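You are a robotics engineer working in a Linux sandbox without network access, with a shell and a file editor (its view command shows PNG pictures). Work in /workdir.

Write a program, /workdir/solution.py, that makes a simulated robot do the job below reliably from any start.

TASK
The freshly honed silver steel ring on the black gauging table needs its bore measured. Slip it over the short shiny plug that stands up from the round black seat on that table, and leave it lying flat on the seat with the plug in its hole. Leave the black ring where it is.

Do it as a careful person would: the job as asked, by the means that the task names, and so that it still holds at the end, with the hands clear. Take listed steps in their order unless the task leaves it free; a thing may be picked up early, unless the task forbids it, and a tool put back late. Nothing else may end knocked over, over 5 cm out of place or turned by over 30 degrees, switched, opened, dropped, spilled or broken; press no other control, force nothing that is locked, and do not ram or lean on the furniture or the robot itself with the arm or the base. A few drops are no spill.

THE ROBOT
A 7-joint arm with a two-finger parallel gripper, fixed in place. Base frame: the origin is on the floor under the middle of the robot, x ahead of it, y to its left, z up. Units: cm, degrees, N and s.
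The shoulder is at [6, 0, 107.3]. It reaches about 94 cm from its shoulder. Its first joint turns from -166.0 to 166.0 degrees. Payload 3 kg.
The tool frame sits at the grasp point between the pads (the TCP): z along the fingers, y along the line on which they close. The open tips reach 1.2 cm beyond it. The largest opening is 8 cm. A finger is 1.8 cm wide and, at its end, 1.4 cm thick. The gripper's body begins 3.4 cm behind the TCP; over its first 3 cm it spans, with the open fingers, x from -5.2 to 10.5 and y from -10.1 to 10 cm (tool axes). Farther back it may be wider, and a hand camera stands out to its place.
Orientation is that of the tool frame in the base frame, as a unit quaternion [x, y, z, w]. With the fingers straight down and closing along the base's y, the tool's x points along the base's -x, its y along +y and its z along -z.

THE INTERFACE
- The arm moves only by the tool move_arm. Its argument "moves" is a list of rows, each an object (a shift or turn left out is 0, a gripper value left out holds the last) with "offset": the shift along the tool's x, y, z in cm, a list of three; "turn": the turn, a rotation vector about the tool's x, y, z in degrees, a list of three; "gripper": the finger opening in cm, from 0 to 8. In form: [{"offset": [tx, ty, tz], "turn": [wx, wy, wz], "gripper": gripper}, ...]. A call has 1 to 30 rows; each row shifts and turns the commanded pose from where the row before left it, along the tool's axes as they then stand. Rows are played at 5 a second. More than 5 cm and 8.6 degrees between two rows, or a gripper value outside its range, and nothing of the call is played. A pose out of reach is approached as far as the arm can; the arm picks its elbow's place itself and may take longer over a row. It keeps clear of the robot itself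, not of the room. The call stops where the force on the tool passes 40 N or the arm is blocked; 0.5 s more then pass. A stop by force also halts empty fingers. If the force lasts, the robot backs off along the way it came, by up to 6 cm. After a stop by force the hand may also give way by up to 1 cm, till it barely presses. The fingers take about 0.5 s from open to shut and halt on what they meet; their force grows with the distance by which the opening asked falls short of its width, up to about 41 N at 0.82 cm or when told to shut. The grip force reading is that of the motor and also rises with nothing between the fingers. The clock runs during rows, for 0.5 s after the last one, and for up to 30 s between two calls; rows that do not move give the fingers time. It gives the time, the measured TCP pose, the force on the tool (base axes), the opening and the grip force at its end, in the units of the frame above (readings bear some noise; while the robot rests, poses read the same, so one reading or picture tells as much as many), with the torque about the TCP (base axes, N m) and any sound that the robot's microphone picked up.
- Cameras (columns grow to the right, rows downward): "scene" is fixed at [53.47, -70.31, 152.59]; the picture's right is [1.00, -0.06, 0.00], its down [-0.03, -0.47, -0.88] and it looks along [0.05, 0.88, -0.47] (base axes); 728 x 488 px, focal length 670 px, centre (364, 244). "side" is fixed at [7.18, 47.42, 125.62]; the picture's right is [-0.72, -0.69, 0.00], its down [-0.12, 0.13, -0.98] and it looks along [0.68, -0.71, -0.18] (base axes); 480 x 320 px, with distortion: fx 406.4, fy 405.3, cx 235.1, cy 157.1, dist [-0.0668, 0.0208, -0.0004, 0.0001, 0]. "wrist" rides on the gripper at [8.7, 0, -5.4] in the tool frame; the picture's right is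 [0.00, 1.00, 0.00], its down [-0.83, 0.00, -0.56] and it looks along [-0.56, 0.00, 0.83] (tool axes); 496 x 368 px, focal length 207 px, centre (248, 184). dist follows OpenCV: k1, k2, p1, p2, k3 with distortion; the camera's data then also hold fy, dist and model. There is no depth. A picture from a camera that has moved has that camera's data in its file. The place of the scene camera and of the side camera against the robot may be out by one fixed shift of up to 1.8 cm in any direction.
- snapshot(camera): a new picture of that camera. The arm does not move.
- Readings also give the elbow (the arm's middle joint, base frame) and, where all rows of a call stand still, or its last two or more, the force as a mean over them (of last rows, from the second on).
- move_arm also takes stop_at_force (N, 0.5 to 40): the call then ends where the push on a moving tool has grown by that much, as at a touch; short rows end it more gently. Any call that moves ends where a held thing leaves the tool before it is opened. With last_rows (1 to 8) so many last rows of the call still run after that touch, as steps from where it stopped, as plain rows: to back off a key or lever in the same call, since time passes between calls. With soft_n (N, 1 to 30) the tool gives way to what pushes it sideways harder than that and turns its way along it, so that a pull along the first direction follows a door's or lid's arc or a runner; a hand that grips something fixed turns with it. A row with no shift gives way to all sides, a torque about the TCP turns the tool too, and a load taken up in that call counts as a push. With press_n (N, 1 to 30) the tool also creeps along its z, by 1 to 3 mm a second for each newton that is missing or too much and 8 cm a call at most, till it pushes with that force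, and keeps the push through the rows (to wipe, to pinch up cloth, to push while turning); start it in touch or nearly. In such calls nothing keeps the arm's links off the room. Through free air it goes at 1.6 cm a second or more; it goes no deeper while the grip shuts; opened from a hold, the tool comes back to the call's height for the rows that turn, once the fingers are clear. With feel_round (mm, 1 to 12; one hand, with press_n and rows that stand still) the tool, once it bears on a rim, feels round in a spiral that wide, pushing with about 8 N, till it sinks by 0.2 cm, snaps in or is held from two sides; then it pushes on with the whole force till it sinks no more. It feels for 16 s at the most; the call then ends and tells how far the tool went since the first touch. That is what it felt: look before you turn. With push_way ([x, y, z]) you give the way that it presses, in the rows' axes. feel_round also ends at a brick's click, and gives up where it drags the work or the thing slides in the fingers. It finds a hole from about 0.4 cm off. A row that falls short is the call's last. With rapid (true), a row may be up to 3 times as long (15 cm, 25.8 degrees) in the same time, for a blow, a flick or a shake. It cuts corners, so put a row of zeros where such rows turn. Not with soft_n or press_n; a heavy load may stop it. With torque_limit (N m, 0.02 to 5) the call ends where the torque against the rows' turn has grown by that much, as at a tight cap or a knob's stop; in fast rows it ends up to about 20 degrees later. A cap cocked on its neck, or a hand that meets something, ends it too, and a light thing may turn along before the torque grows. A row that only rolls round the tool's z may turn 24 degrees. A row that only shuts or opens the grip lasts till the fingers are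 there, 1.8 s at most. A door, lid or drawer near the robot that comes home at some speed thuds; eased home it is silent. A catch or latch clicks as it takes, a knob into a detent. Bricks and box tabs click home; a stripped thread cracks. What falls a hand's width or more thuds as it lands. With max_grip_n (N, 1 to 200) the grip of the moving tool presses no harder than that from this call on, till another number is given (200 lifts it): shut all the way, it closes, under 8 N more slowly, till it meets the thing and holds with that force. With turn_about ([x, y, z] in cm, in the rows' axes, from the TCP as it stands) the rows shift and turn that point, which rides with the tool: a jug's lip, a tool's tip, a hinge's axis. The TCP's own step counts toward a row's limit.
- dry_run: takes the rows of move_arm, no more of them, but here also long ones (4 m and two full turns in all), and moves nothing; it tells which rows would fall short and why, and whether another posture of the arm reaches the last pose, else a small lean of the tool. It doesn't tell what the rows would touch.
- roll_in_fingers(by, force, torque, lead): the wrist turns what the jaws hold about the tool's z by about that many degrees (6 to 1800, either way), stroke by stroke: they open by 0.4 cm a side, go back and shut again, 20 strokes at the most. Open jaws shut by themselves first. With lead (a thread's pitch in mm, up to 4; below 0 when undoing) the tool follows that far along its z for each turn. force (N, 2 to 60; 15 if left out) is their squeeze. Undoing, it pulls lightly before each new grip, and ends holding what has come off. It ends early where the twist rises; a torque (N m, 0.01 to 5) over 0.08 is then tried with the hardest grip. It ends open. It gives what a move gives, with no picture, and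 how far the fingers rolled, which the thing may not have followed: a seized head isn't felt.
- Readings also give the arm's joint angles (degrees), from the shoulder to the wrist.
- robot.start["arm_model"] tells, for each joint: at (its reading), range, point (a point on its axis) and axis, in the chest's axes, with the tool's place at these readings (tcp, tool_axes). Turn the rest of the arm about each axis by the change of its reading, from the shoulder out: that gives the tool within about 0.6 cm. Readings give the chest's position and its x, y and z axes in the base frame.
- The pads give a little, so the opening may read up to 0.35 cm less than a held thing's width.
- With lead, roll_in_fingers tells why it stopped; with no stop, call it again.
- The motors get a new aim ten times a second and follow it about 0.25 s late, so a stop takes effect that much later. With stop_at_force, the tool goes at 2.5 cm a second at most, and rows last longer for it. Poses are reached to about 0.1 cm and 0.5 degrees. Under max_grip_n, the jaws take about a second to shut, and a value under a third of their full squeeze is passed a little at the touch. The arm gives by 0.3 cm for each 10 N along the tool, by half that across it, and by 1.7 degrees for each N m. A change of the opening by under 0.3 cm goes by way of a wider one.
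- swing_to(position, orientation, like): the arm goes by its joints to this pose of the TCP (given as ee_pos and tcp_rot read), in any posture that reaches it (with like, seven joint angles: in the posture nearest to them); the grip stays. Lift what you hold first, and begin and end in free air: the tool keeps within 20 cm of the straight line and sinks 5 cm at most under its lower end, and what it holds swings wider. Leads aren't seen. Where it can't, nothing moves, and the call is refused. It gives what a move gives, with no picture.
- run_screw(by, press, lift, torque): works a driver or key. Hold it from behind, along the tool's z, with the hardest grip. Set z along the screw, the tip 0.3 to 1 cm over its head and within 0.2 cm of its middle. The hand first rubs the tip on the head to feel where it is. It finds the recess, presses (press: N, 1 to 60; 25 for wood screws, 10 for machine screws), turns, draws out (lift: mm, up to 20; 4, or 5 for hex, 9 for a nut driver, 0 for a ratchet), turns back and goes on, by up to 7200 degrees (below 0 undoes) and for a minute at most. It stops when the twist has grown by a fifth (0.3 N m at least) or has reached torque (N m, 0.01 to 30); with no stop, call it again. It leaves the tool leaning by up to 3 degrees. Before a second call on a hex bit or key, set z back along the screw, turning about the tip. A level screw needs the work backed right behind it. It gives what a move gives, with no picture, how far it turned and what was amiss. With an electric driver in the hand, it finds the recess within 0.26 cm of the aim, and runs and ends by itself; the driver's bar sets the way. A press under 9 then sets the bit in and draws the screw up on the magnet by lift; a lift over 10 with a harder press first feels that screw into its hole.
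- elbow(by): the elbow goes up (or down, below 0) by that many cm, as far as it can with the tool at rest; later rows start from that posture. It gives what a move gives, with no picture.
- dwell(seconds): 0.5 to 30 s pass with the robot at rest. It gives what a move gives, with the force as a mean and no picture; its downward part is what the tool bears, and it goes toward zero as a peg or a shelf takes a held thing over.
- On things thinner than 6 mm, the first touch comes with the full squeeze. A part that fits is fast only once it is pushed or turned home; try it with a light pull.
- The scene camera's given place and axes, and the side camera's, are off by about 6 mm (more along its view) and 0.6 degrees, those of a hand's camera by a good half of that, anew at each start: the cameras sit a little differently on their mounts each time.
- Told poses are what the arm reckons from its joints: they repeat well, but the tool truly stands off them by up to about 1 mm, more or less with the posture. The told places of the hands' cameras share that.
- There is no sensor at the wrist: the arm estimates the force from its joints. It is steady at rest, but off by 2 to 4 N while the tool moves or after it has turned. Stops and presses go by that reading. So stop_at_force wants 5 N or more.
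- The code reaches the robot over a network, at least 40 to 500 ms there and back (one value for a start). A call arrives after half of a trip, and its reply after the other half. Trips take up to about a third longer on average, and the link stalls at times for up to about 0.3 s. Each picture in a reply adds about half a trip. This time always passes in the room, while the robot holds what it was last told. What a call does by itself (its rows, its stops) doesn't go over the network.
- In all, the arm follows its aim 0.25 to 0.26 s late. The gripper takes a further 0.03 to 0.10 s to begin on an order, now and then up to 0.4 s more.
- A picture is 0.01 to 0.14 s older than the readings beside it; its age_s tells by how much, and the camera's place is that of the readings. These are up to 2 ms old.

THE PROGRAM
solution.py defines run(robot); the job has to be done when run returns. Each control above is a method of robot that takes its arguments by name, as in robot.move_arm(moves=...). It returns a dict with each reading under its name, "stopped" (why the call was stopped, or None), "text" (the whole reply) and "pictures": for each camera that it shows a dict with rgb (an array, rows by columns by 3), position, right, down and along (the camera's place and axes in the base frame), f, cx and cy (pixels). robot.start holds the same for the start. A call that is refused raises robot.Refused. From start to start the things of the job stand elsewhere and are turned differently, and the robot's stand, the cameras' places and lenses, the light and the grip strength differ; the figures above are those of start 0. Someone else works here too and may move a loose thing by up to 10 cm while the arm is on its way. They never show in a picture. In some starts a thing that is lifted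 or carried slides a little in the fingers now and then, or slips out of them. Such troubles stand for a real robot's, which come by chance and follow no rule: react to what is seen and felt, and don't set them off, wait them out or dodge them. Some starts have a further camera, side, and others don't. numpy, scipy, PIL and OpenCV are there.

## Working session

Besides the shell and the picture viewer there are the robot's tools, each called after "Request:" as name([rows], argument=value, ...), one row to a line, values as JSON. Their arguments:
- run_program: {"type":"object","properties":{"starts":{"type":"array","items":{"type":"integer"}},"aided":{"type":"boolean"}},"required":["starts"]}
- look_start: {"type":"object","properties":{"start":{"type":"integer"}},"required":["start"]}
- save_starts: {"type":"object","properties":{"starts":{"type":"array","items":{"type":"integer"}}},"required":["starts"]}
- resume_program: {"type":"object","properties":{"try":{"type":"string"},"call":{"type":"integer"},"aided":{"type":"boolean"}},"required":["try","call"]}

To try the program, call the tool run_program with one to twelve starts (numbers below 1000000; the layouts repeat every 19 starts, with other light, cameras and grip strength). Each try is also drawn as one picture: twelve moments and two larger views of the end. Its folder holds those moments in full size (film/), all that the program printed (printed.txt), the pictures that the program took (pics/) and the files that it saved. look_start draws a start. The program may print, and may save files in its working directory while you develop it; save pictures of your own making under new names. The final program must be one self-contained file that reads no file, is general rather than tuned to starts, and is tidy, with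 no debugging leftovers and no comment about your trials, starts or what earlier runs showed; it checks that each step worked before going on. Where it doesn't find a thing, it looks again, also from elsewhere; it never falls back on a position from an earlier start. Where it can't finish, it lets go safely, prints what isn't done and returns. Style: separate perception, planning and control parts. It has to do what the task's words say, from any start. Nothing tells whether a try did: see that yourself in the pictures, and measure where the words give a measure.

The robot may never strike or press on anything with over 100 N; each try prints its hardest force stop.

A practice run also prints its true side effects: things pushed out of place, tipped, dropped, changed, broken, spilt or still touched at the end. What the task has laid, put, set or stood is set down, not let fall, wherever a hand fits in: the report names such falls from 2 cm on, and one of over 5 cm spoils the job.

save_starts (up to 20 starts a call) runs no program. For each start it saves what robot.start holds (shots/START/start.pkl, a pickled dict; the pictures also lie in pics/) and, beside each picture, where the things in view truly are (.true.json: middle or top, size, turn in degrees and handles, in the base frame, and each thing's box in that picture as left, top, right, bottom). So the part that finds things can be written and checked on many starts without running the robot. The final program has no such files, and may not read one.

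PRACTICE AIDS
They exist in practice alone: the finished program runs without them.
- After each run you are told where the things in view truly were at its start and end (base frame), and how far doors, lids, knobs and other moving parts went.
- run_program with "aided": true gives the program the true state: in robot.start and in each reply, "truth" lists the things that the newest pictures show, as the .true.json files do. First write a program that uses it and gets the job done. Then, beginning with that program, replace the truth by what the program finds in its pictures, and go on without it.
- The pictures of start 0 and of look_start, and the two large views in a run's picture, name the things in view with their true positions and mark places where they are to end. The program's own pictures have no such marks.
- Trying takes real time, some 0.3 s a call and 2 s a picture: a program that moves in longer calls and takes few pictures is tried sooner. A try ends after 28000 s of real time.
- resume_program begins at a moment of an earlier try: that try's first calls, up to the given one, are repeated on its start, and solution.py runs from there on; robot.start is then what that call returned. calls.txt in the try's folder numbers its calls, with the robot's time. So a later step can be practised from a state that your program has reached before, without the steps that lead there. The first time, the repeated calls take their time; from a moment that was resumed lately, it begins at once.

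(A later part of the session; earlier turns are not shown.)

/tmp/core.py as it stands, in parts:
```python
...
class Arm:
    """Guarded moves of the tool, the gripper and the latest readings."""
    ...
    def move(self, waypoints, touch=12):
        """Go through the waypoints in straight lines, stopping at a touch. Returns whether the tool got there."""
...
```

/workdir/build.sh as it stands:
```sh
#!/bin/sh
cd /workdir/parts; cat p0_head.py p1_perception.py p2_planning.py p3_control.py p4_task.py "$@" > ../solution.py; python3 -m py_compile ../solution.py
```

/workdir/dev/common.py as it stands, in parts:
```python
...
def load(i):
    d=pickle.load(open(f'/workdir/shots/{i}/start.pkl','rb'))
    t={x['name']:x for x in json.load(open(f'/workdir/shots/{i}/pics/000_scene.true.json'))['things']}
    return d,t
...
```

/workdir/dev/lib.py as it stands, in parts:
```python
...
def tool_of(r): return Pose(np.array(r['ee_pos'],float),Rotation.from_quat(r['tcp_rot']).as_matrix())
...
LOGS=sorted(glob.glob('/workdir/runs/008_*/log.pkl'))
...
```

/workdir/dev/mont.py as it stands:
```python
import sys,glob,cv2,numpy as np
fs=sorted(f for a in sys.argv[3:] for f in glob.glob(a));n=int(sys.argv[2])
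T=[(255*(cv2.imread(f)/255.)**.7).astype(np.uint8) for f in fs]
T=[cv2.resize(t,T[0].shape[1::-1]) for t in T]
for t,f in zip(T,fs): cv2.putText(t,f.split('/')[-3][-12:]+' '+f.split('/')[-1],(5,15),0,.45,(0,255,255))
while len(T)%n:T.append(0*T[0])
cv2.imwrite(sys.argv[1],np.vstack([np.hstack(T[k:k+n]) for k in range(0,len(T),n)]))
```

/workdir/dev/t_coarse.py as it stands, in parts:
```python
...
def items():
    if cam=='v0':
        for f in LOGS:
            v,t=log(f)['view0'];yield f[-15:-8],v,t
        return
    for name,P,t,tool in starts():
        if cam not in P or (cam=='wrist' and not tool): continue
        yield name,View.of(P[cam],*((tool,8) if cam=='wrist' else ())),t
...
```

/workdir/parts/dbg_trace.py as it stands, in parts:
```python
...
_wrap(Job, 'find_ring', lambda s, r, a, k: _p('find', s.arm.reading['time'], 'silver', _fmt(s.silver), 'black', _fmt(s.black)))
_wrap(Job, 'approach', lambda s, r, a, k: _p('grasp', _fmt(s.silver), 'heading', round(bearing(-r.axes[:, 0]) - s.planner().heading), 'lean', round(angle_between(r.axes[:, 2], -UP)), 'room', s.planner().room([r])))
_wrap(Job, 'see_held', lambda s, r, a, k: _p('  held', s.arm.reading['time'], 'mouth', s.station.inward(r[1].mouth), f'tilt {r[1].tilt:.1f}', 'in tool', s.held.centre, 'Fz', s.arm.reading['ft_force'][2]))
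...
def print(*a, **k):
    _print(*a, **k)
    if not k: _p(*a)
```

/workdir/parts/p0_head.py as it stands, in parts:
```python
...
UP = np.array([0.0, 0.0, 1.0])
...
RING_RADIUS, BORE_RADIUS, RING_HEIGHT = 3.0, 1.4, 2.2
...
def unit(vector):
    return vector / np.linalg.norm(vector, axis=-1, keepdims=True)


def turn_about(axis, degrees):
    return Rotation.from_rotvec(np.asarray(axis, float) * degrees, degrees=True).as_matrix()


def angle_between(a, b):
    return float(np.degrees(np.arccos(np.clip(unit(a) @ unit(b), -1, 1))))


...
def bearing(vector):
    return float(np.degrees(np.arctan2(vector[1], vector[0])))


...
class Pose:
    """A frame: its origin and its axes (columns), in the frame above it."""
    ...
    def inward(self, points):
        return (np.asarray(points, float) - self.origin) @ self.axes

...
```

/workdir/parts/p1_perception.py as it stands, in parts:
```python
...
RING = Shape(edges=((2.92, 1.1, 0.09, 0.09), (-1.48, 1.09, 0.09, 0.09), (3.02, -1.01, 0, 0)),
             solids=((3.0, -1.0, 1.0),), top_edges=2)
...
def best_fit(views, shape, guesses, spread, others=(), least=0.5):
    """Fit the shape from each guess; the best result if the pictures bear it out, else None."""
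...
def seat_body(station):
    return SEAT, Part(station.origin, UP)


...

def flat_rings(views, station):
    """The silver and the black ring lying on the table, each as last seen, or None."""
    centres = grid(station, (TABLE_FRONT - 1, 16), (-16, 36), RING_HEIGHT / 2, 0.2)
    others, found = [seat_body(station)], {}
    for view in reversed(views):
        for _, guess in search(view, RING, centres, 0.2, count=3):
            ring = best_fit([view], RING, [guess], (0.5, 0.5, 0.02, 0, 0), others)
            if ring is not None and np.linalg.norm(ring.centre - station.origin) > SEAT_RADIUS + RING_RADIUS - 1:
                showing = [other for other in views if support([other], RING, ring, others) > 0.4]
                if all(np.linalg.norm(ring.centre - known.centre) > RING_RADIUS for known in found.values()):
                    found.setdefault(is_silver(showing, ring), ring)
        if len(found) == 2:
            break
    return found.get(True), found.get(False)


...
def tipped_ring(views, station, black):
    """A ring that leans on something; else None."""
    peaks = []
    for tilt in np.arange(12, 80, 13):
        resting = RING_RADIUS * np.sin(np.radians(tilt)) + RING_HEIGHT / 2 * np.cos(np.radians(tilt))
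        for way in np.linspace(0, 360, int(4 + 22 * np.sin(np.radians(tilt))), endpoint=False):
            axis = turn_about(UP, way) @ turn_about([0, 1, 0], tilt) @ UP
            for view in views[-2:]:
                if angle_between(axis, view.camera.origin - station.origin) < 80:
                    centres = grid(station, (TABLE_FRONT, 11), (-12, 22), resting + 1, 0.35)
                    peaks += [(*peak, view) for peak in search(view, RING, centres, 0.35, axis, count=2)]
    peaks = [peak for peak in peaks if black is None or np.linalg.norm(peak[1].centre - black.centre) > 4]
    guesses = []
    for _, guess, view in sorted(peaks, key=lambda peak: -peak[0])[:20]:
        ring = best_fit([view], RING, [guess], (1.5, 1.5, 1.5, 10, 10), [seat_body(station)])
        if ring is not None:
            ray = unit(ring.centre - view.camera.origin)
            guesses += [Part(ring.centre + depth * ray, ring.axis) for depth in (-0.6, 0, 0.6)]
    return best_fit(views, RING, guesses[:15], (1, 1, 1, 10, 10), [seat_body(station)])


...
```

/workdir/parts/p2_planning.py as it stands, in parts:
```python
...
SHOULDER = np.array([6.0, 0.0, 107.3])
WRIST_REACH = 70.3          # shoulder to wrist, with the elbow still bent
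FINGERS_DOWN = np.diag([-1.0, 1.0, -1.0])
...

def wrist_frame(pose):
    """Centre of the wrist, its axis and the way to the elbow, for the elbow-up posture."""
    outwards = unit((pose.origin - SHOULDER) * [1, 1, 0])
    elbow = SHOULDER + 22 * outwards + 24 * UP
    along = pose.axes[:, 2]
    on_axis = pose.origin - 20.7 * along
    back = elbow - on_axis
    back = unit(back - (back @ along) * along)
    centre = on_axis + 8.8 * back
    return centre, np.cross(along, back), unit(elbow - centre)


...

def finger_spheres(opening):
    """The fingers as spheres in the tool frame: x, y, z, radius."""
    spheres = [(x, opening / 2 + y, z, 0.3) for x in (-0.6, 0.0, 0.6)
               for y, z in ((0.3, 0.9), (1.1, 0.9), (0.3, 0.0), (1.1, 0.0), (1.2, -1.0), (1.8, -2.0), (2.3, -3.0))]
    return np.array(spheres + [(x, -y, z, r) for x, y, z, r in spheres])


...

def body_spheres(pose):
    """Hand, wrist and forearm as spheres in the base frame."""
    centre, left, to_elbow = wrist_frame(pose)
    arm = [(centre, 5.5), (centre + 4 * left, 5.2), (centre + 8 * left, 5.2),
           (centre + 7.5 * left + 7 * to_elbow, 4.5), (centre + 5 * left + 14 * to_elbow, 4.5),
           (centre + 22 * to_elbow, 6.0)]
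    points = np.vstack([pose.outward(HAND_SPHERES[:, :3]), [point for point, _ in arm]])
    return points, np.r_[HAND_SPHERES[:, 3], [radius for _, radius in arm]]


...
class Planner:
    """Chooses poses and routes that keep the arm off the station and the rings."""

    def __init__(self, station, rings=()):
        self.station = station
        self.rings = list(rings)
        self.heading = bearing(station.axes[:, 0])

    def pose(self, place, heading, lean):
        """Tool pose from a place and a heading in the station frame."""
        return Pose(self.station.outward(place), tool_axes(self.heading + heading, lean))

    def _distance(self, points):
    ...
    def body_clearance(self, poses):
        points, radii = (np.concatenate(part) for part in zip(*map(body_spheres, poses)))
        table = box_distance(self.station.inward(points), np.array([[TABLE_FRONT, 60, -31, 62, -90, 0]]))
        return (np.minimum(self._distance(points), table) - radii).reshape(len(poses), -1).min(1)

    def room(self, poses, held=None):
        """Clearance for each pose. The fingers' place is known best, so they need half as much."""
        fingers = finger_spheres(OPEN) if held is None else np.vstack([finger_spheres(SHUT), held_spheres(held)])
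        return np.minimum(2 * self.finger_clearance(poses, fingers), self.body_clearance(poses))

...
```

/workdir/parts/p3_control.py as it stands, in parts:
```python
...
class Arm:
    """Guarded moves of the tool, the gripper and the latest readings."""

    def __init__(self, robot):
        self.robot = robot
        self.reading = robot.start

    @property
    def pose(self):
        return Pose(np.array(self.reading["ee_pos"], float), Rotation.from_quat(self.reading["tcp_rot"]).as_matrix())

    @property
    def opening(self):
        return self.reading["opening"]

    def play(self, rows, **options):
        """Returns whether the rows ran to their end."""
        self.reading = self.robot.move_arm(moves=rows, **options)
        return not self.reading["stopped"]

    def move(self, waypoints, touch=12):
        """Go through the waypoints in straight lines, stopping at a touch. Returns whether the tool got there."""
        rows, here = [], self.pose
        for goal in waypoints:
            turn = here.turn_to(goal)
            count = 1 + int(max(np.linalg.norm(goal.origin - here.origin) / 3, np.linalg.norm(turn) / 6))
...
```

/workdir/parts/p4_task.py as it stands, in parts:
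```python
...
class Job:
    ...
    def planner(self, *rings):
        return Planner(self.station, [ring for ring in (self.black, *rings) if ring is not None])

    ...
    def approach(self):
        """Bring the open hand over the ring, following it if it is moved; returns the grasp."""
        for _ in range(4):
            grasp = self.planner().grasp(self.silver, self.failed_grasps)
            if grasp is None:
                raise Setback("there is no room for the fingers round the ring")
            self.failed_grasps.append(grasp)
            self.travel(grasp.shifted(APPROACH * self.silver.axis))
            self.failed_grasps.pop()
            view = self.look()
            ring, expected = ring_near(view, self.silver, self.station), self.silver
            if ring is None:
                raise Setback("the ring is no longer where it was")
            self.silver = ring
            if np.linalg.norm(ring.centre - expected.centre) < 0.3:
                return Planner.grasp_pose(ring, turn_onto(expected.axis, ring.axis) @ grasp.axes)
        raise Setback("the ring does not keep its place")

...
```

```bash
cd /workdir; ls runs/012_start14/film; head -20 runs/012_start14/calls.txt | tr '\n' ';'; python3 dev/mont.py /tmp/a.png 2 'runs/012_start14/film/0[2-5]*'; cat runs/012_start14/trace.txt | head -5 | cut -c1-400
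```

```text
00_0s.png
01_32s.png
02_40s.png
03_59s.png
04_73s.png
05_79s.png
06_92s.png
07_102s.png
08_114s.png
09_133s.png
10_142s.png
11_153s.png
1 23.7 s move_arm;2 23.9 s snapshot;3 31.9 s move_arm;4 32.0 s snapshot;5 35.9 s move_arm;6 36.0 s snapshot;7 40.4 s move_arm;8 40.5 s snapshot;9 43.8 s move_arm;10 43.9 s snapshot;11 53.7 s move_arm;12 53.8 s snapshot;13 55.8 s move_arm;14 57.0 s move_arm;15 59.4 s move_arm;16 64.7 s move_arm;17 64.8 s snapshot;18 73.3 s move_arm;19 73.4 s snapshot;20 75.4 s move_arm;survey 43.8 [ 0.43  0.03 -0.02 -0.15  0.19  0.19] [76.24  1.53 95.51] 21.7 silver [-2.92 10.61  1.1 ] tilt 0.0 black [-2.69 21.97  1.1 ] tilt 0.0
grasp [-2.92 10.61  1.1 ] tilt 0.0 heading -40 lean 5 room [1.55]
   play 55.8 ['stop_at_force'] stopped in row 1: the arm was blocked (forearm on something outside); the commanded pose i F [-1.4, 1.4, 1.0] open 7.99
Trying again: the fingers met something beside the ring.
find 64.7 silver [-2.94 10.59  1.19] tilt 0.0 black [-2.66 21.93  1.1 ] tilt 0.0
```

View /tmp/a.png

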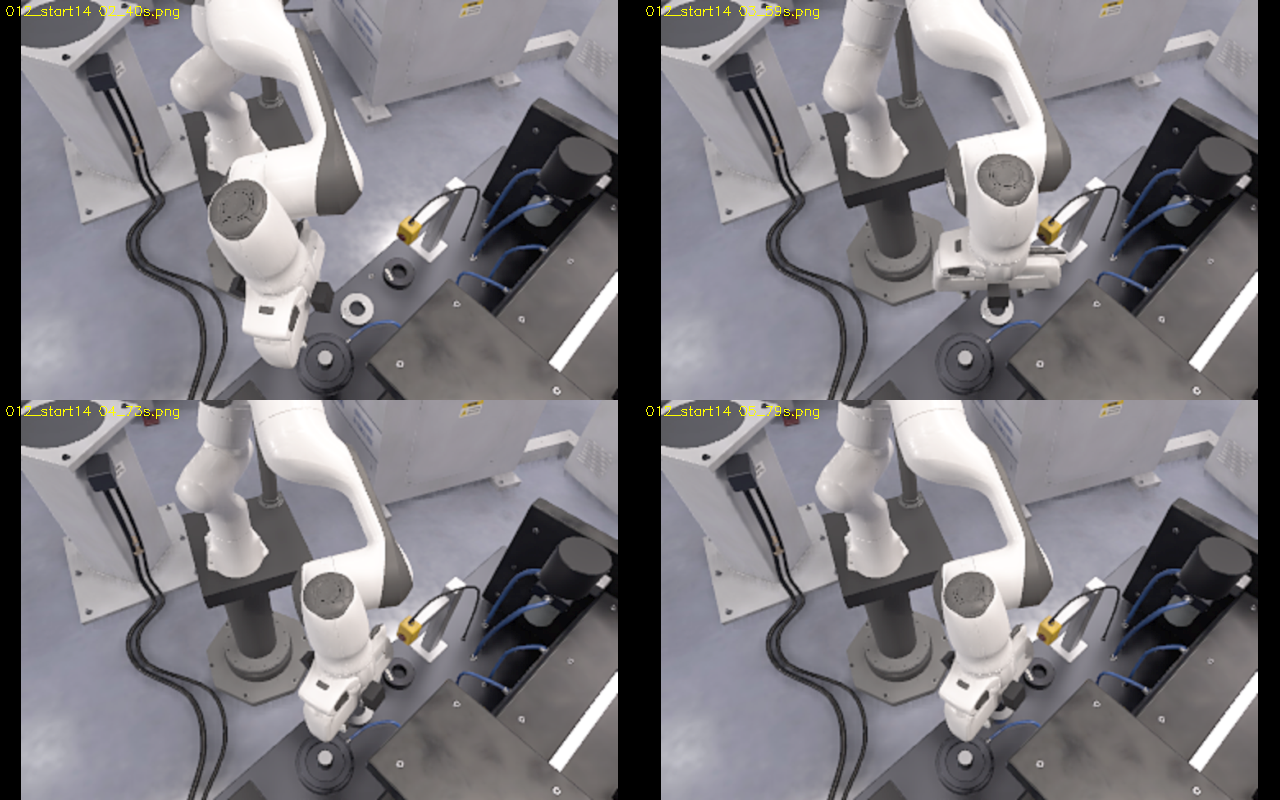

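```bash
cd /workdir; cat > solution.py <<'E'
import numpy as np, pickle
def run(robot):
    s = robot.start
    print({k: v for k, v in s.items() if k not in ('pictures', 'truth', 'arm_model', 'text')})
    print(s['text'][:400])
    for c in ('scene', 'side'):
        try: robot.snapshot(camera=c)
        except Exception as e: print(e)
E
```

```text
(no output)
```

Request:
resume_program(try="012_start14", call=13, aided=true)

```text
start 14: the program ran to its end; ended at 56 s after 2 calls; force stops 0; side effects: none; picture: runs/013_start14/film.png
truly, at the start (base frame, cm): honed ring middle [69.5, 10.2, 96.6], turned 0.0 degrees; air gauge nest top [76.1, 1.4, 97.5], turned 0.0 degrees
truly, at the end (base frame, cm): honed ring middle [69.5, 10.2, 96.6], turned 0.0 degrees; air gauge nest top [76.1, 1.4, 97.5], turned 0.0 degrees; master ring middle [65.5, 20.7, 96.6], turned 0.0 degrees; gauge button middle [81.0, -12.8, 99.9], slid to -0.0 (shut 0.0, open 0.4); gauge air valve middle [65.2, -3.0, 76.6], turned to 0.0 degrees (shut 0.0, open 90.0)
truly, parts that move: gauge button slides from 0 (shut) to 4 (open) mm: -0 at the start, -0 to -0 on the way, -0 at the end; gauge air valve turns from 0 (shut) to 90 (open) degrees: 0 at the start, 0 to 0 on the way, 0 at the end
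{'stopped': 'stopped in row 1: the arm was blocked (forearm on something outside); the commanded pose is now the measured one', 'time': 55.8, 'ee_pos': [68.66, 9.33, 100.39], 'tcp_rot': [0.163, 0.986, -0.002, 0.046], 'ft_force': [-1.4, 1.4, 1.0], 'wrist_torque': [-0.01, -0.01, -0.17], 'opening': 7.99, 'grasp_force': 0.0, 'joint angles': [59.9, 26.9, -56.8, 108.0, 25.7, 54.1, 11.1], 'elbow': [21.2, 12.39, 133.4], "joints allow a turn about the tool's z of": [120.0, -230.0], 'the forearm leant on something, up to 36 N': '', 'chest position': [0.0, -0.01, 107.31], 'chest axes': [[1.0, 0.0, 0.0], [0.0, 1.0, 0.0], [0.0, 0.0, 1.0]], 'stops so far': 1, 'stopped in row 1': 'the arm was blocked (forearm on something outside); the commanded pose is now the measured one'}
time: 55.8
ee_pos: [68.66, 9.33, 100.39]
tcp_rot: [0.163, 0.986, -0.002, 0.046]
ft_force: [-1.4, 1.4, 1.0]
wrist_torque: [-0.01, -0.01, -0.17]
opening: 7.99
grasp_force: 0.0
joint angles: [59.9, 26.9, -56.8, 108.0, 25.7, 54.1, 11.1]
elbow: [21.2, 12.39, 133.4]
joints allow a turn about the tool's z of: [120.0, -230.0]
the forearm leant on something, up to 36 N
chest position: [0.0, -0.01, 107.31]
```

```bash
cd /workdir/dev; cat > t_elbow.py <<'E'
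from lib import *
for f in LOGS:
    L=pickle.load(open(f,'rb'));o=f[-15:-8]
    for e in L:
        if e['tag'] not in('view0','view1','view2','view3','view4','above','down','hover','twist0'): continue
        r=e['reading'];p=tool_of(r);w=p.origin-20.7*p.axes[:,2];out=unit((w-SHOULDER)*[1,1,0]);E=np.array(r['elbow'])-SHOULDER
        o+=f" {e['tag'][-3:]}({E@out:4.1f} {E@np.cross(UP,out):5.1f} {E[2]:4.1f})"
    print(o, r['joint angles'])
print(pickle.load(open('/workdir/shots/0/start.pkl','rb'))['arm_model'])
E
python3 t_elbow.py
```

```text
start21 ew0( 9.1   0.4 31.4) ew1(18.1   2.9 27.0) ew2(11.9   1.6 30.4) ew3(21.3   1.6 24.7) ew4(23.4   2.7 22.6) ove(20.2   3.3 25.4) own(21.1   3.5 24.8) ver(24.8   2.9 21.0) st0(25.6   3.1 20.1) [-40.4, 37.7, -14.6, 80.2, 16.3, 49.0, -22.3]
start24 ew0( 5.4  -0.3 32.2) ew1(16.3   0.2 28.3) ew2( 9.7   0.6 31.2) ew3(18.9  -0.4 26.6) ew4(21.5   0.6 24.6) ove(20.1   1.0 25.7) own(20.8   1.0 25.2) ver(24.1   0.8 22.0) st0(24.8   0.8 21.2) [4.4, 34.9, -4.2, 82.1, 2.3, 53.0, 3.0]
start25 ew0( 5.4  -2.7 32.1) ew1(16.5   5.6 27.6) ew2( 9.7   1.7 31.1) ew3(19.0   4.7 26.1) ew4(21.7   6.0 23.6) ove(19.5   8.1 25.0) own(20.2   8.3 24.3) ver(23.5   7.8 21.4) st0(24.0   7.6 20.8) [31.3, 38.1, -37.9, 86.3, 24.7, 49.0, 1.8]
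start26 ew0( 7.2  -0.0 31.9) ew1(17.8  -0.5 27.4) ew2(11.3   0.1 30.7) ew3(20.4  -1.6 25.4) ew4(23.0  -0.4 23.1) ove(21.5  -0.1 24.6) own(22.2  -0.1 24.0) ver(25.6  -0.2 20.2) st0(26.2  -0.4 19.6) [44.4, 38.6, 1.9, 75.4, -3.3, 56.3, 10.2]
start27 ew0( 0.4  -0.8 32.6) ew1(11.9  -0.3 30.4) ew2( 5.4   0.4 32.2) ew3(14.6   0.8 29.2) ew4(17.0   1.2 27.9) ove(16.4   1.4 28.2) own(17.3   1.5 27.7) ver(20.1   1.6 25.7) st0(21.1   1.7 24.9) [10.2, 25.8, -10.0, 97.3, 3.7, 47.1, 7.1]
start28 ew0( 5.3  -0.2 32.2) ew1(16.4  -0.1 28.2) ew2( 9.8   0.6 31.2) ew3(18.9  -0.8 26.6) ew4(21.5   0.3 24.6) ove(20.5   0.8 25.4) own(21.1   0.8 24.9) ver(24.1   0.4 22.0) st0(24.7   0.4 21.3) [2.8, 34.7, -2.2, 82.0, 0.8, 52.9, 3.4]
start29 ew0(13.7   2.6 29.5) ew1(22.5   4.8 23.1) ew2(15.7   2.6 28.5) ew3(25.8   1.6 19.9) ew4(27.6   2.5 17.2) ove(24.0   4.7 21.6) own(24.5   4.9 21.0) ver(29.1   2.7 14.6) st0(29.3   2.9 14.1) [-39.9, 50.5, -18.5, 58.7, 17.5, 58.1, -9.5]
start30 ew0(10.0   0.3 31.1) ew1(20.7   0.7 25.3) ew2(13.9  -0.1 29.6) ew3(23.3  -1.8 22.8) ew4(26.3  -0.2 19.4) ove(24.3   0.6 21.8) own(24.8   0.6 21.3) ver(28.5   0.1 16.0) st0(28.7   0.0 15.5) [1.3, 47.1, -0.4, 61.3, -0.4, 61.7, 4.3]
start31 ew0( 0.5  -1.1 32.6) ew1(11.9  -0.2 30.4) ew2( 5.4   0.2 32.2) ew3(14.5   1.0 29.2) ew4(17.0   1.5 27.9) ove(16.6   1.7 28.1) own(17.4   1.8 27.6) ver(20.1   1.9 25.7) st0(21.1   1.9 24.9) [10.7, 25.8, -10.8, 97.3, 5.4, 47.3, 0.9]
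start32 ew0( 0.5  -3.4 32.5) ew1(12.0   0.8 30.4) ew2( 5.5  -0.7 32.2) ew3(14.5   2.6 29.1) ew4(17.0   4.2 27.5) ove(16.5   4.7 27.8) own(17.4   5.0 27.2) ver(20.2   5.4 25.1) st0(21.1   5.5 24.4) [27.2, 28.5, -29.9, 96.7, 16.3, 48.8, -0.4]
start33 ew0( 0.6  -2.1 32.6) ew1(11.9   0.3 30.4) ew2( 5.4  -0.1 32.2) ew3(14.6   1.7 29.2) ew4(17.0   2.3 27.8) ove(15.8   2.0 28.5) own(16.7   2.2 28.0) ver(19.4   2.6 26.1) st0(20.3   2.6 25.4) [11.1, 24.4, -13.0, 99.3, 19.0, 45.2, -44.4]
start34 ew0( 7.9   0.0 31.7) ew1(17.8  -0.1 27.4) ew2(11.4   0.3 30.6) ew3(20.7  -2.0 25.1) ew4(23.0  -0.6 23.1) ove(21.4   0.1 24.6) own(22.1  -0.2 24.1) ver(25.7  -0.5 20.2) st0(26.2  -0.3 19.5) [-48.4, 38.7, 1.8, 75.7, -1.4, 55.5, 1.5]
{'at': [-31.09, -30.97, -9.0, 135.05, -4.76, 75.67, -37.6], 'range': [[-164.0, 164.0], [-99.0, 99.0], [-164.0, 164.0], [6.0, 174.0], [-164.0, 164.0], [-33.0, 179.0], [-209.0, 119.0]], 'point': [[6.0, 0.0, 0.0], [6.0, 0.0, 0.0], [-7.93, 8.4, 27.09], [-2.61, 3.68, 31.29], [28.05, -20.82, 29.74], [28.05, -20.82, 29.74], [35.01, -26.19, 19.04]], 'axis': [[0.0, 0.0, 1.0], [0.5163, 0.8564, 0.0], [-0.4407, 0.2657, 0.8574], [0.6248, 0.7766, 0.0805], [0.7672, -0.5916, -0.2477], [0.6106, 0.7919, 0.0001], [0.0, 0.0001, -1.0]], 'slides': [False, False, False, False, False, False, False], 'tcp': [35.01, -26.19, 9.04], 'tool_axes': [[-1.0, 0.0006, 0.0001], [0.0006, 1.0, 0.0001], [0.0, 0.0001, -1.0]]}
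```

```bash
cd /workdir; cat > parts/dbg_elbow.py <<'E'

def run(robot):
    arm = Arm(robot); st = Pose(np.array([76.24, 1.53, 95.51]), turn_about(UP, 21.7)); P = Planner(st)
    def show(t):
        r = arm.reading; p = arm.pose; w = p.origin - 20.7 * p.axes[:, 2]; out = unit((w - SHOULDER) * [1, 1, 0]); E = np.array(r['elbow']) - SHOULDER
        print(t, r['time'], f"{E@out:4.1f} {E@np.cross(UP,out):5.1f} {E[2]:4.1f}", r['joint angles'], r['ee_pos'], r['stopped'])
    show('start'); 
    arm.reading = robot.elbow(by=10); show('up'); print(arm.reading['text'][-300:])
    arm.move([P.pose((-6, 2, 11), 35, 15)]); show('35')
    arm.move([P.pose((-7, 3, 12), -50, 15)]); show('-50')
    arm.move([P.pose((-6, 3, 12), -15, 5)]); show('near')
    arm.move([P.pose((-3, 7, 7), -40, 5)]); show('above')
    try:
        arm.reading = robot.elbow(by=10); show('up'); print(arm.reading['text'][-300:])
    except robot.Refused as e: print('refused', e)
    try:
        arm.reading = robot.elbow(by=10); show('up'); print(arm.reading['text'][-300:])
    except robot.Refused as e: print('refused', e)
E
./build.sh dbg_elbow.py
```

```text
(no output)
```

Request:
resume_program(try="012_start14", call=10, aided=true)

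```text
start 14: the program ran to its end; ended at 60 s after 7 calls; force stops 0; side effects: none; picture: runs/014_start14/film.png
truly, at the start (base frame, cm): honed ring middle [69.5, 10.2, 96.6], turned 0.0 degrees; air gauge nest top [76.1, 1.4, 97.5], turned 0.0 degrees
truly, at the end (base frame, cm): honed ring middle [69.5, 10.2, 96.6], turned 0.0 degrees; air gauge nest top [76.1, 1.4, 97.5], turned 0.0 degrees; master ring middle [65.5, 20.7, 96.6], turned 0.0 degrees; gauge button middle [81.0, -12.8, 99.9], slid to -0.0 (shut 0.0, open 0.4); gauge air valve middle [65.2, -3.0, 76.6], turned to 0.0 degrees (shut 0.0, open 90.0)
truly, parts that move: gauge button slides from 0 (shut) to 4 (open) mm: -0 at the start, -0 to -0 on the way, -0 at the end; gauge air valve turns from 0 (shut) to 90 (open) degrees: 0 at the start, 0 to 0 on the way, 0 at the end; zero button slides from 0 (shut) to 4 (open) mm: -0 at the start, -0 to -0 on the way, -0 at the end
start 43.9 15.6   7.5 27.7 [50.7, 21.6, -55.8, 101.4, 20.6, 62.6, -18.0] [70.0, 1.9, 107.47] None
up 45.0 15.5   5.9 28.2 [44.1, 18.6, -47.5, 101.6, 15.9, 61.5, -15.2] [69.99, 1.89, 107.47] None
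orque: [0.09, 0.12, -0.15]
opening: 7.99
grasp_force: 0.0
joint angles: [44.1, 18.6, -47.5, 101.6, 15.9, 61.5, -15.2]
elbow: [21.3, 6.32, 135.49]
out of reach, approached as far as the arm can: row 1
chest position: [0.0, -0.01, 107.31]
chest axes: [[1.0, 0.0, 0.0], [0.0, 1.0, 0.0], [0.0, 0.0, 1.0]]
35 47.6 14.8   4.4 28.8 [31.7, 15.0, -36.8, 105.2, 26.2, 57.9, -73.3] [69.91, 1.07, 106.51] None
-50 51.5 12.1   3.9 30.1 [52.6, 10.9, -51.6, 113.1, 1.0, 46.8, 30.1] [68.62, 1.8, 107.54] None
near 53.6 14.9   4.8 28.7 [40.1, 16.2, -42.3, 102.9, 13.3, 60.5, -13.3] [69.56, 2.08, 107.49] None
above 57.3 17.9   7.0 26.5 [45.6, 23.9, -44.3, 102.1, 17.6, 56.8, 13.5] [70.88, 6.94, 102.51] None
up 58.4 17.7   5.1 27.0 [37.6, 21.3, -34.8, 102.3, 12.2, 55.8, 16.8] [70.89, 6.95, 102.52] None
t_torque: [0.01, -0.3, 0.08]
opening: 7.99
grasp_force: 0.1
joint angles: [37.6, 21.3, -34.8, 102.3, 12.2, 55.8, 16.8]
elbow: [23.0, 7.1, 134.29]
out of reach, approached as far as the arm can: row 1
chest position: [0.0, -0.01, 107.31]
chest axes: [[1.0, 0.0, 0.0], [0.0, 1.0, 0.0], [0.0, 0.0, 1.0]]
up 59.8 17.6   1.5 27.5 [16.5, 18.2, -11.1, 102.7, 1.8, 54.9, 23.3] [70.84, 6.9, 102.48] None
_torque: [0.0, -0.23, 0.14]
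opening: 7.99
grasp_force: 0.0
joint angles: [16.5, 18.2, -11.1, 102.7, 1.8, 54.9, 23.3]
elbow: [23.28, 3.53, 134.78]
out of reach, approached as far as the arm can: row 1
chest position: [0.0, -0.01, 107.31]
chest axes: [[1.0, 0.0, 0.0], [0.0, 1.0, 0.0], [0.0, 0.0, 1.0]]
```

```bash
cd /workdir/dev; cat > t_fk.py <<'E'
from lib import *
M=pickle.load(open('/workdir/shots/0/start.pkl','rb'))['arm_model']
def fk(q):
    R=np.eye(3);t=np.zeros(3);P=[];A=[]
    for p,a,q0,qq in zip(M['point'],M['axis'],M['at'],q):
        p=R@np.array(p)+t;a=R@unit(np.array(a));P.append(p+[0,0,107.3]);A.append(a);T=turn_about(a,qq-q0);R=T@R;t=T@(t-p)+p
    return np.array(P),np.array(A),R@np.array(M['tcp'])+t+[0,0,107.3]
st=Pose(np.array([76.24,1.53,95.51]),turn_about(UP,21.7));PL=Planner(st)
pose=Pose(np.array([68.66,9.33,100.39]),Rotation.from_quat([0.163,0.986,-0.002,0.046]).as_matrix())
P,A,tcp=fk([59.9,26.9,-56.8,108.0,25.7,54.1,11.1]);print(tcp)
c,l,e=wrist_frame(pose);print('model',st.inward(c),l@st.axes,e@st.axes);print('true',st.inward(P[5]),A[5]@st.axes,-A[4]@st.axes, unit(P[3]-P[5])@st.axes)
def spheres(c,l,e): return np.array([c,c+4*l,c+8*l,c+7.5*l+7*e,c+5*l+14*e,c+22*e]),np.array([5.5,5.2,5.2,4.5,4.5,6])
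for n,a in (('model',(c,l,e)),('true',(P[5],A[5],-A[4]))):
    s,r=spheres(*a);print(n,PL._distance(s)-r);print(st.inward(s))
E
python3 t_fk.py; cd ..; python3 dev/mont.py /tmp/a.png 2 'runs/013_start14/pics/*scene.png' 'runs/013_start14/pics/*side.png' 'runs/013_start14/film/11*'; ls runs/013_start14/pics runs/013_start14/film
```

```text
[ 68.61   9.38 100.35]
model [-14.33  12.86  24.74] [ 0.2   0.98 -0.03] [-0.92  0.2   0.34]
true [-13.37  15.44  24.66] [ 0.49  0.87 -0.01] [-0.75  0.42  0.51] [-0.86  0.38  0.34]
model [ 6.34  4.38  3.   10.35 17.6  25.01]
[[-14.33  12.86  24.74]
 [-13.52  16.78  24.6 ]
 [-12.7   20.69  24.47]
 [-19.24  21.63  26.85]
 [-26.18  20.6   29.3 ]
 [-34.55  17.33  32.17]]
true [ 4.41  1.79 -0.25  6.4  13.69 21.56]
[[-13.37  15.44  24.66]
 [-11.41  18.92  24.64]
 [ -9.45  22.41  24.61]
 [-14.92  24.95  28.19]
 [-21.38  25.74  31.79]
 [-29.81  24.78  35.91]]
runs/013_start14/film:
00_0s.png
01_24s.png
02_24s.png
03_32s.png
04_32s.png
05_40s.png
06_40s.png
07_54s.png
08_54s.png
09_56s.png
10_56s.png
11_56s.png

runs/013_start14/pics:
019_scene.json
019_scene.png
020_side.json
020_side.png
```

View /tmp/a.png

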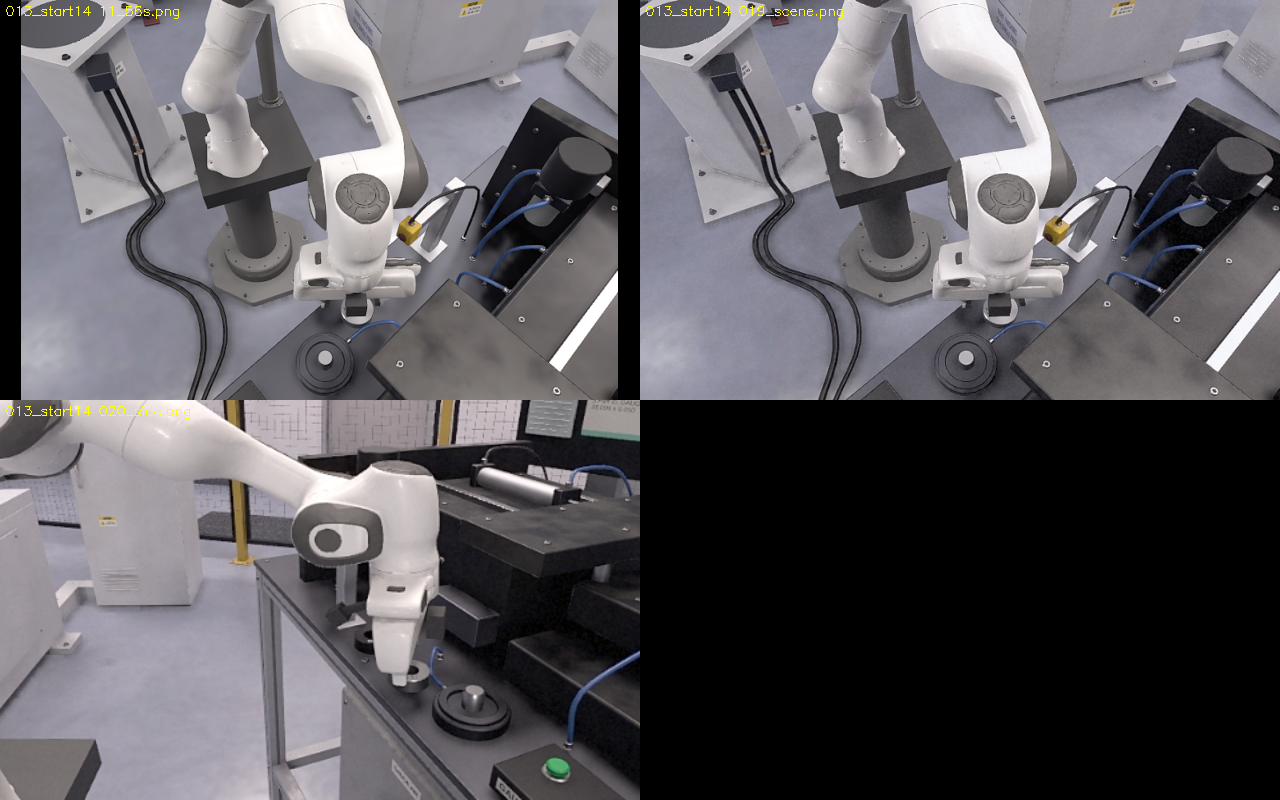

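```bash
cd /workdir; python3 - <<'E'
p='parts/p2_planning.py';s=open(p).read()
a=s.index('def wrist_frame');b=s.index('def finger_spheres')
s=s[:a]+'''def elbow_swing(pose, elbow):
    """How far the elbow is swung to the left of its highest place, round the line from shoulder to wrist."""
    line = unit(pose.origin - WRIST_DEPTH * pose.axes[:, 2] - SHOULDER)
    left = unit(np.cross(UP, line))
    return bearing(np.array([np.cross(line, left), left]) @ (elbow - SHOULDER))


def wrist_frame(pose, swing):
    """Centre of the wrist, its axis and the forearm's axis, for a swing of the elbow."""
    along = pose.axes[:, 2]
    centre = on_axis = pose.origin - WRIST_DEPTH * along
    for _ in range(3):
        span = np.linalg.norm(SHOULDER - centre)
        line = (SHOULDER - centre) / span
        rise = FOREARM_KINK + np.arccos(min((span ** 2 + FOREARM ** 2 - UPPER_ARM ** 2) / (2 * span * FOREARM), 1))
        upwards = unit(UP - line[2] * line)
        swung = np.cos(np.radians(swing)) * upwards + np.sin(np.radians(swing)) * np.cross(line, upwards)
        forearm = np.cos(rise) * line + np.sin(rise) * swung
        back = unit(forearm - (forearm @ along) * along)
        centre = on_axis + WRIST_OFFSET * back
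    return centre, np.cross(along, back), forearm


def reach_left(pose):
    return WRIST_REACH - np.linalg.norm(wrist_frame(pose, 0)[0] - SHOULDER)


'''+s[b:]
s=s.replace('''WRIST_REACH = 70.3 ''','''UPPER_ARM, FOREARM, FOREARM_KINK = 32.66, 39.28, np.radians(12.1)
WRIST_DEPTH, WRIST_OFFSET = 20.7, 8.8   # behind the TCP and off the tool's axis
WRIST_REACH = 70.3 ''')
s=s.replace("def body_spheres(pose):","def body_spheres(pose, swing):").replace("centre, left, to_elbow = wrist_frame(pose)","centre, left, forearm = wrist_frame(pose, swing)").replace("to_elbow","forearm")
s=s.replace('''    def __init__(self, station, rings=()):
        self.station = station
        self.rings = list(rings)
''','''    def __init__(self, station, rings=(), swing=0.0):
        self.station = station
        self.rings = list(rings)
        self.swing = swing
''')
s=s.replace("zip(*map(body_spheres, poses)))","zip(*(body_spheres(pose, self.swing) for pose in poses)))")
open(p,'w').write(s)

p='parts/p3_control.py';s=open(p).read()
s=s.replace('''    def play(self''','''    @property
    def swing(self):
        return elbow_swing(self.pose, np.array(self.reading["elbow"]))

    def raise_elbow(self):
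        """Bring back an elbow that has swung to the left, where the forearm would come near the sensor."""
        for _ in range(8):
            if self.swing > 4:
                self.reading = self.robot.elbow(by=10)

    def play(self''')
open(p,'w').write(s)

p='parts/p4_task.py';s=open(p).read()
s=s.replace('''        return Planner(self.station, [ring for ring in (self.black, *rings) if ring is not None])''','''        return Planner(self.station, [ring for ring in (self.black, *rings) if ring is not None], self.arm.swing)''')
s=s.replace('''        for _ in range(4):
            grasp = self.planner()''','''        self.arm.raise_elbow()
        for _ in range(4):
            grasp = self.planner()''')
open(p,'w').write(s)

p='parts/p1_perception.py';s=open(p).read()
s=s.replace('''    return best_fit(views, RING, guesses[:15], (1, 1, 1, 10, 10), [seat_body(station)])
''','''    ring = best_fit(views, RING, guesses[:15], (1, 1, 1, 10, 10), [seat_body(station)])
    return ring if ring is not None and ring.tilt > 5 and is_apart(ring, black) else None
''')
s=s.replace('''    peaks = [peak for peak in peaks if black is None or np.linalg.norm(peak[1].centre - black.centre) > 4]
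''','''    peaks = [peak for peak in peaks if is_apart(peak[1], black)]
''')
s=s.replace('''def flat_rings(''','''def is_apart(ring, other):
    return other is None or np.linalg.norm(ring.centre - other.centre) > RING_RADIUS + 1


def flat_rings(''')
s=s.replace('''all(np.linalg.norm(ring.centre - known.centre) > RING_RADIUS for known in found.values())''','''all(is_apart(ring, known) for known in found.values())''')
open(p,'w').write(s)
p='parts/dbg_trace.py';s=open(p).read()
s=s.replace("'room', s.planner().room([r])))","'room', s.planner().room([r]), 'swing', round(s.arm.swing), s.arm.reading['time']))")
open(p,'w').write(s)
E
cat > dev/t_fk2.py <<'E'
from lib import *
exec(open('t_fk.py').read().split("st=Pose")[0])
E=[]
R=[e['reading'] for f in LOGS for e in pickle.load(open(f,'rb'))]+[{'ee_pos':[68.66,9.33,100.39],'tcp_rot':[0.163,0.986,-0.002,0.046],'joint angles':[59.9,26.9,-56.8,108.0,25.7,54.1,11.1],'elbow':[21.2,12.39,133.4]}]
for r in R:
    p=tool_of(r);P,A,_=fk(r['joint angles']);sw=elbow_swing(p,np.array(r['elbow']));c,l,f=wrist_frame(p,sw)
    E.append((sw,np.linalg.norm(c-P[5]),angle_between(l,A[5]),angle_between(f,-A[4]),reach_left(p)))
E=np.array(E);print(E.max(0),E.mean(0),E.min(0),E[-1])
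E
cd dev; python3 t_fk2.py;  OMP_NUM_THREADS=1 python3 t_routes.py | head -19
```

```text
[26.57  0.37  2.52  2.03 30.2 ] [ 5.56  0.1   0.54  0.44 10.86] [-6.99  0.01  0.01  0.01  0.28] [24.29  0.1   0.89  0.91 15.93]
shot0 [-1.66 12.97  1.1 ]    0/25  0.5 in  0.7 carry  0.4 carry  0.1 t 2.1
shot1 [-4.51  6.46  1.1 ]  -30/15  2.5 in  2.1 carry -0.2 carry -0.2 t 1.0
shot2 [-4.38  6.72  1.1 ]  -30/15  2.5 in  1.8 carry  0.1 carry  0.1 t 1.0
shot3 [-4.03  7.96  1.1 ]  -40/15  1.5 in  1.1 carry  1.1 carry  1.1 t 1.2
shot4 [-4.64  6.4   1.1 ]  -25/15  1.9 in  2.0 carry -0.1 carry -0.1 t 0.9
shot5 [-3.95  7.85  1.1 ]  -30/ 5  2.0 in  1.8 carry  1.6 carry  1.1 t 0.6
shot6 [-4.28  7.02  1.1 ]  -35/15  1.8 in  1.7 carry  0.5 carry  0.5 t 0.9
shot7 [-3.58  8.69  1.1 ]  -40/10  1.8 in  1.5 carry  1.5 carry  0.6 t 0.7
shot8 [-3.72  8.41  1.1 ]  -40/10  1.7 in  1.6 carry  1.6 carry  0.7 t 0.8
shot9 [-3.35  9.33  1.1 ]  -40/ 5  1.6 in  1.8 carry  1.4 carry  0.3 t 0.7
shot10 [-4.16  7.25  1.1 ]  -35/15  1.8 in  1.5 carry  0.8 carry  0.8 t 1.0
shot11 [-3.2  9.7  1.1]  -45/10  1.9 in  1.6 carry  1.3 carry  0.3 t 0.7
shot12 [-3.35  9.33  1.1 ]  -40/ 5  1.8 in  2.0 carry  1.4 carry  0.3 t 0.7
shot13 [-3.61  8.68  1.1 ]  -35/ 5  1.9 in  1.8 carry  1.6 carry  0.6 t 0.7
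shot14 [-2.82 10.63  1.1 ]  -40/ 5  1.5 in  1.5 carry  1.0 carry  0.1 t 1.1
shot15 [-3.36  9.44  1.1 ]  -45/10  1.7 in  1.7 carry  1.4 carry  0.4 t 0.8
shot16 [-3.5   9.27  1.1 ]  -45/10  1.7 in  1.7 carry  1.5 carry  0.6 t 0.6
shot17 [-4.64  6.4   1.1 ]  -25/15  1.9 in  2.0 carry -0.1 carry -0.1 t 1.0
shot18 [-4.64  6.4   1.1 ]  -25/15  1.9 in  2.0 carry -0.1 carry -0.1 t 1.0
```

```bash
cd /workdir; ./build.sh dbg_trace.py; cat > dev/summ.py <<'E'
import sys,glob,re,numpy as np
for run in sorted(glob.glob(f'/workdir/runs/{sys.argv[1]}_*')):
    L=open(run+'/trace.txt').read().splitlines()
    f=lambda s:[float(x) for x in re.findall(r'-?\d+\.\d*',s)]
    H=[f(l) for l in L if l.startswith('  held')]
    g=[re.sub(r'.*heading','h',l) for l in L if l.startswith('grasp')]
    s=f(L[0]);gr=[f(l) for l in L if l.startswith('grasp')]
    moved=np.hypot(s[11]-gr[0][0],s[12]-gr[0][1]) if gr and len(s)>13 else -1
    print(run[-12:].split('_')[-1],g,f'moved {moved:.1f}','inz',' '.join(f'{h[7]:.1f}' for h in H[:6]),'n',len(H),'maxtilt',max([h[4] for h in H],default=0),'twists',sum('turn_about' in l for l in L),L[-1][:4])
    for l in L:
        if 'stopped' in l or 'Trying' in l: print('      ',l[:150])
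E
```

```text
(no output)
```

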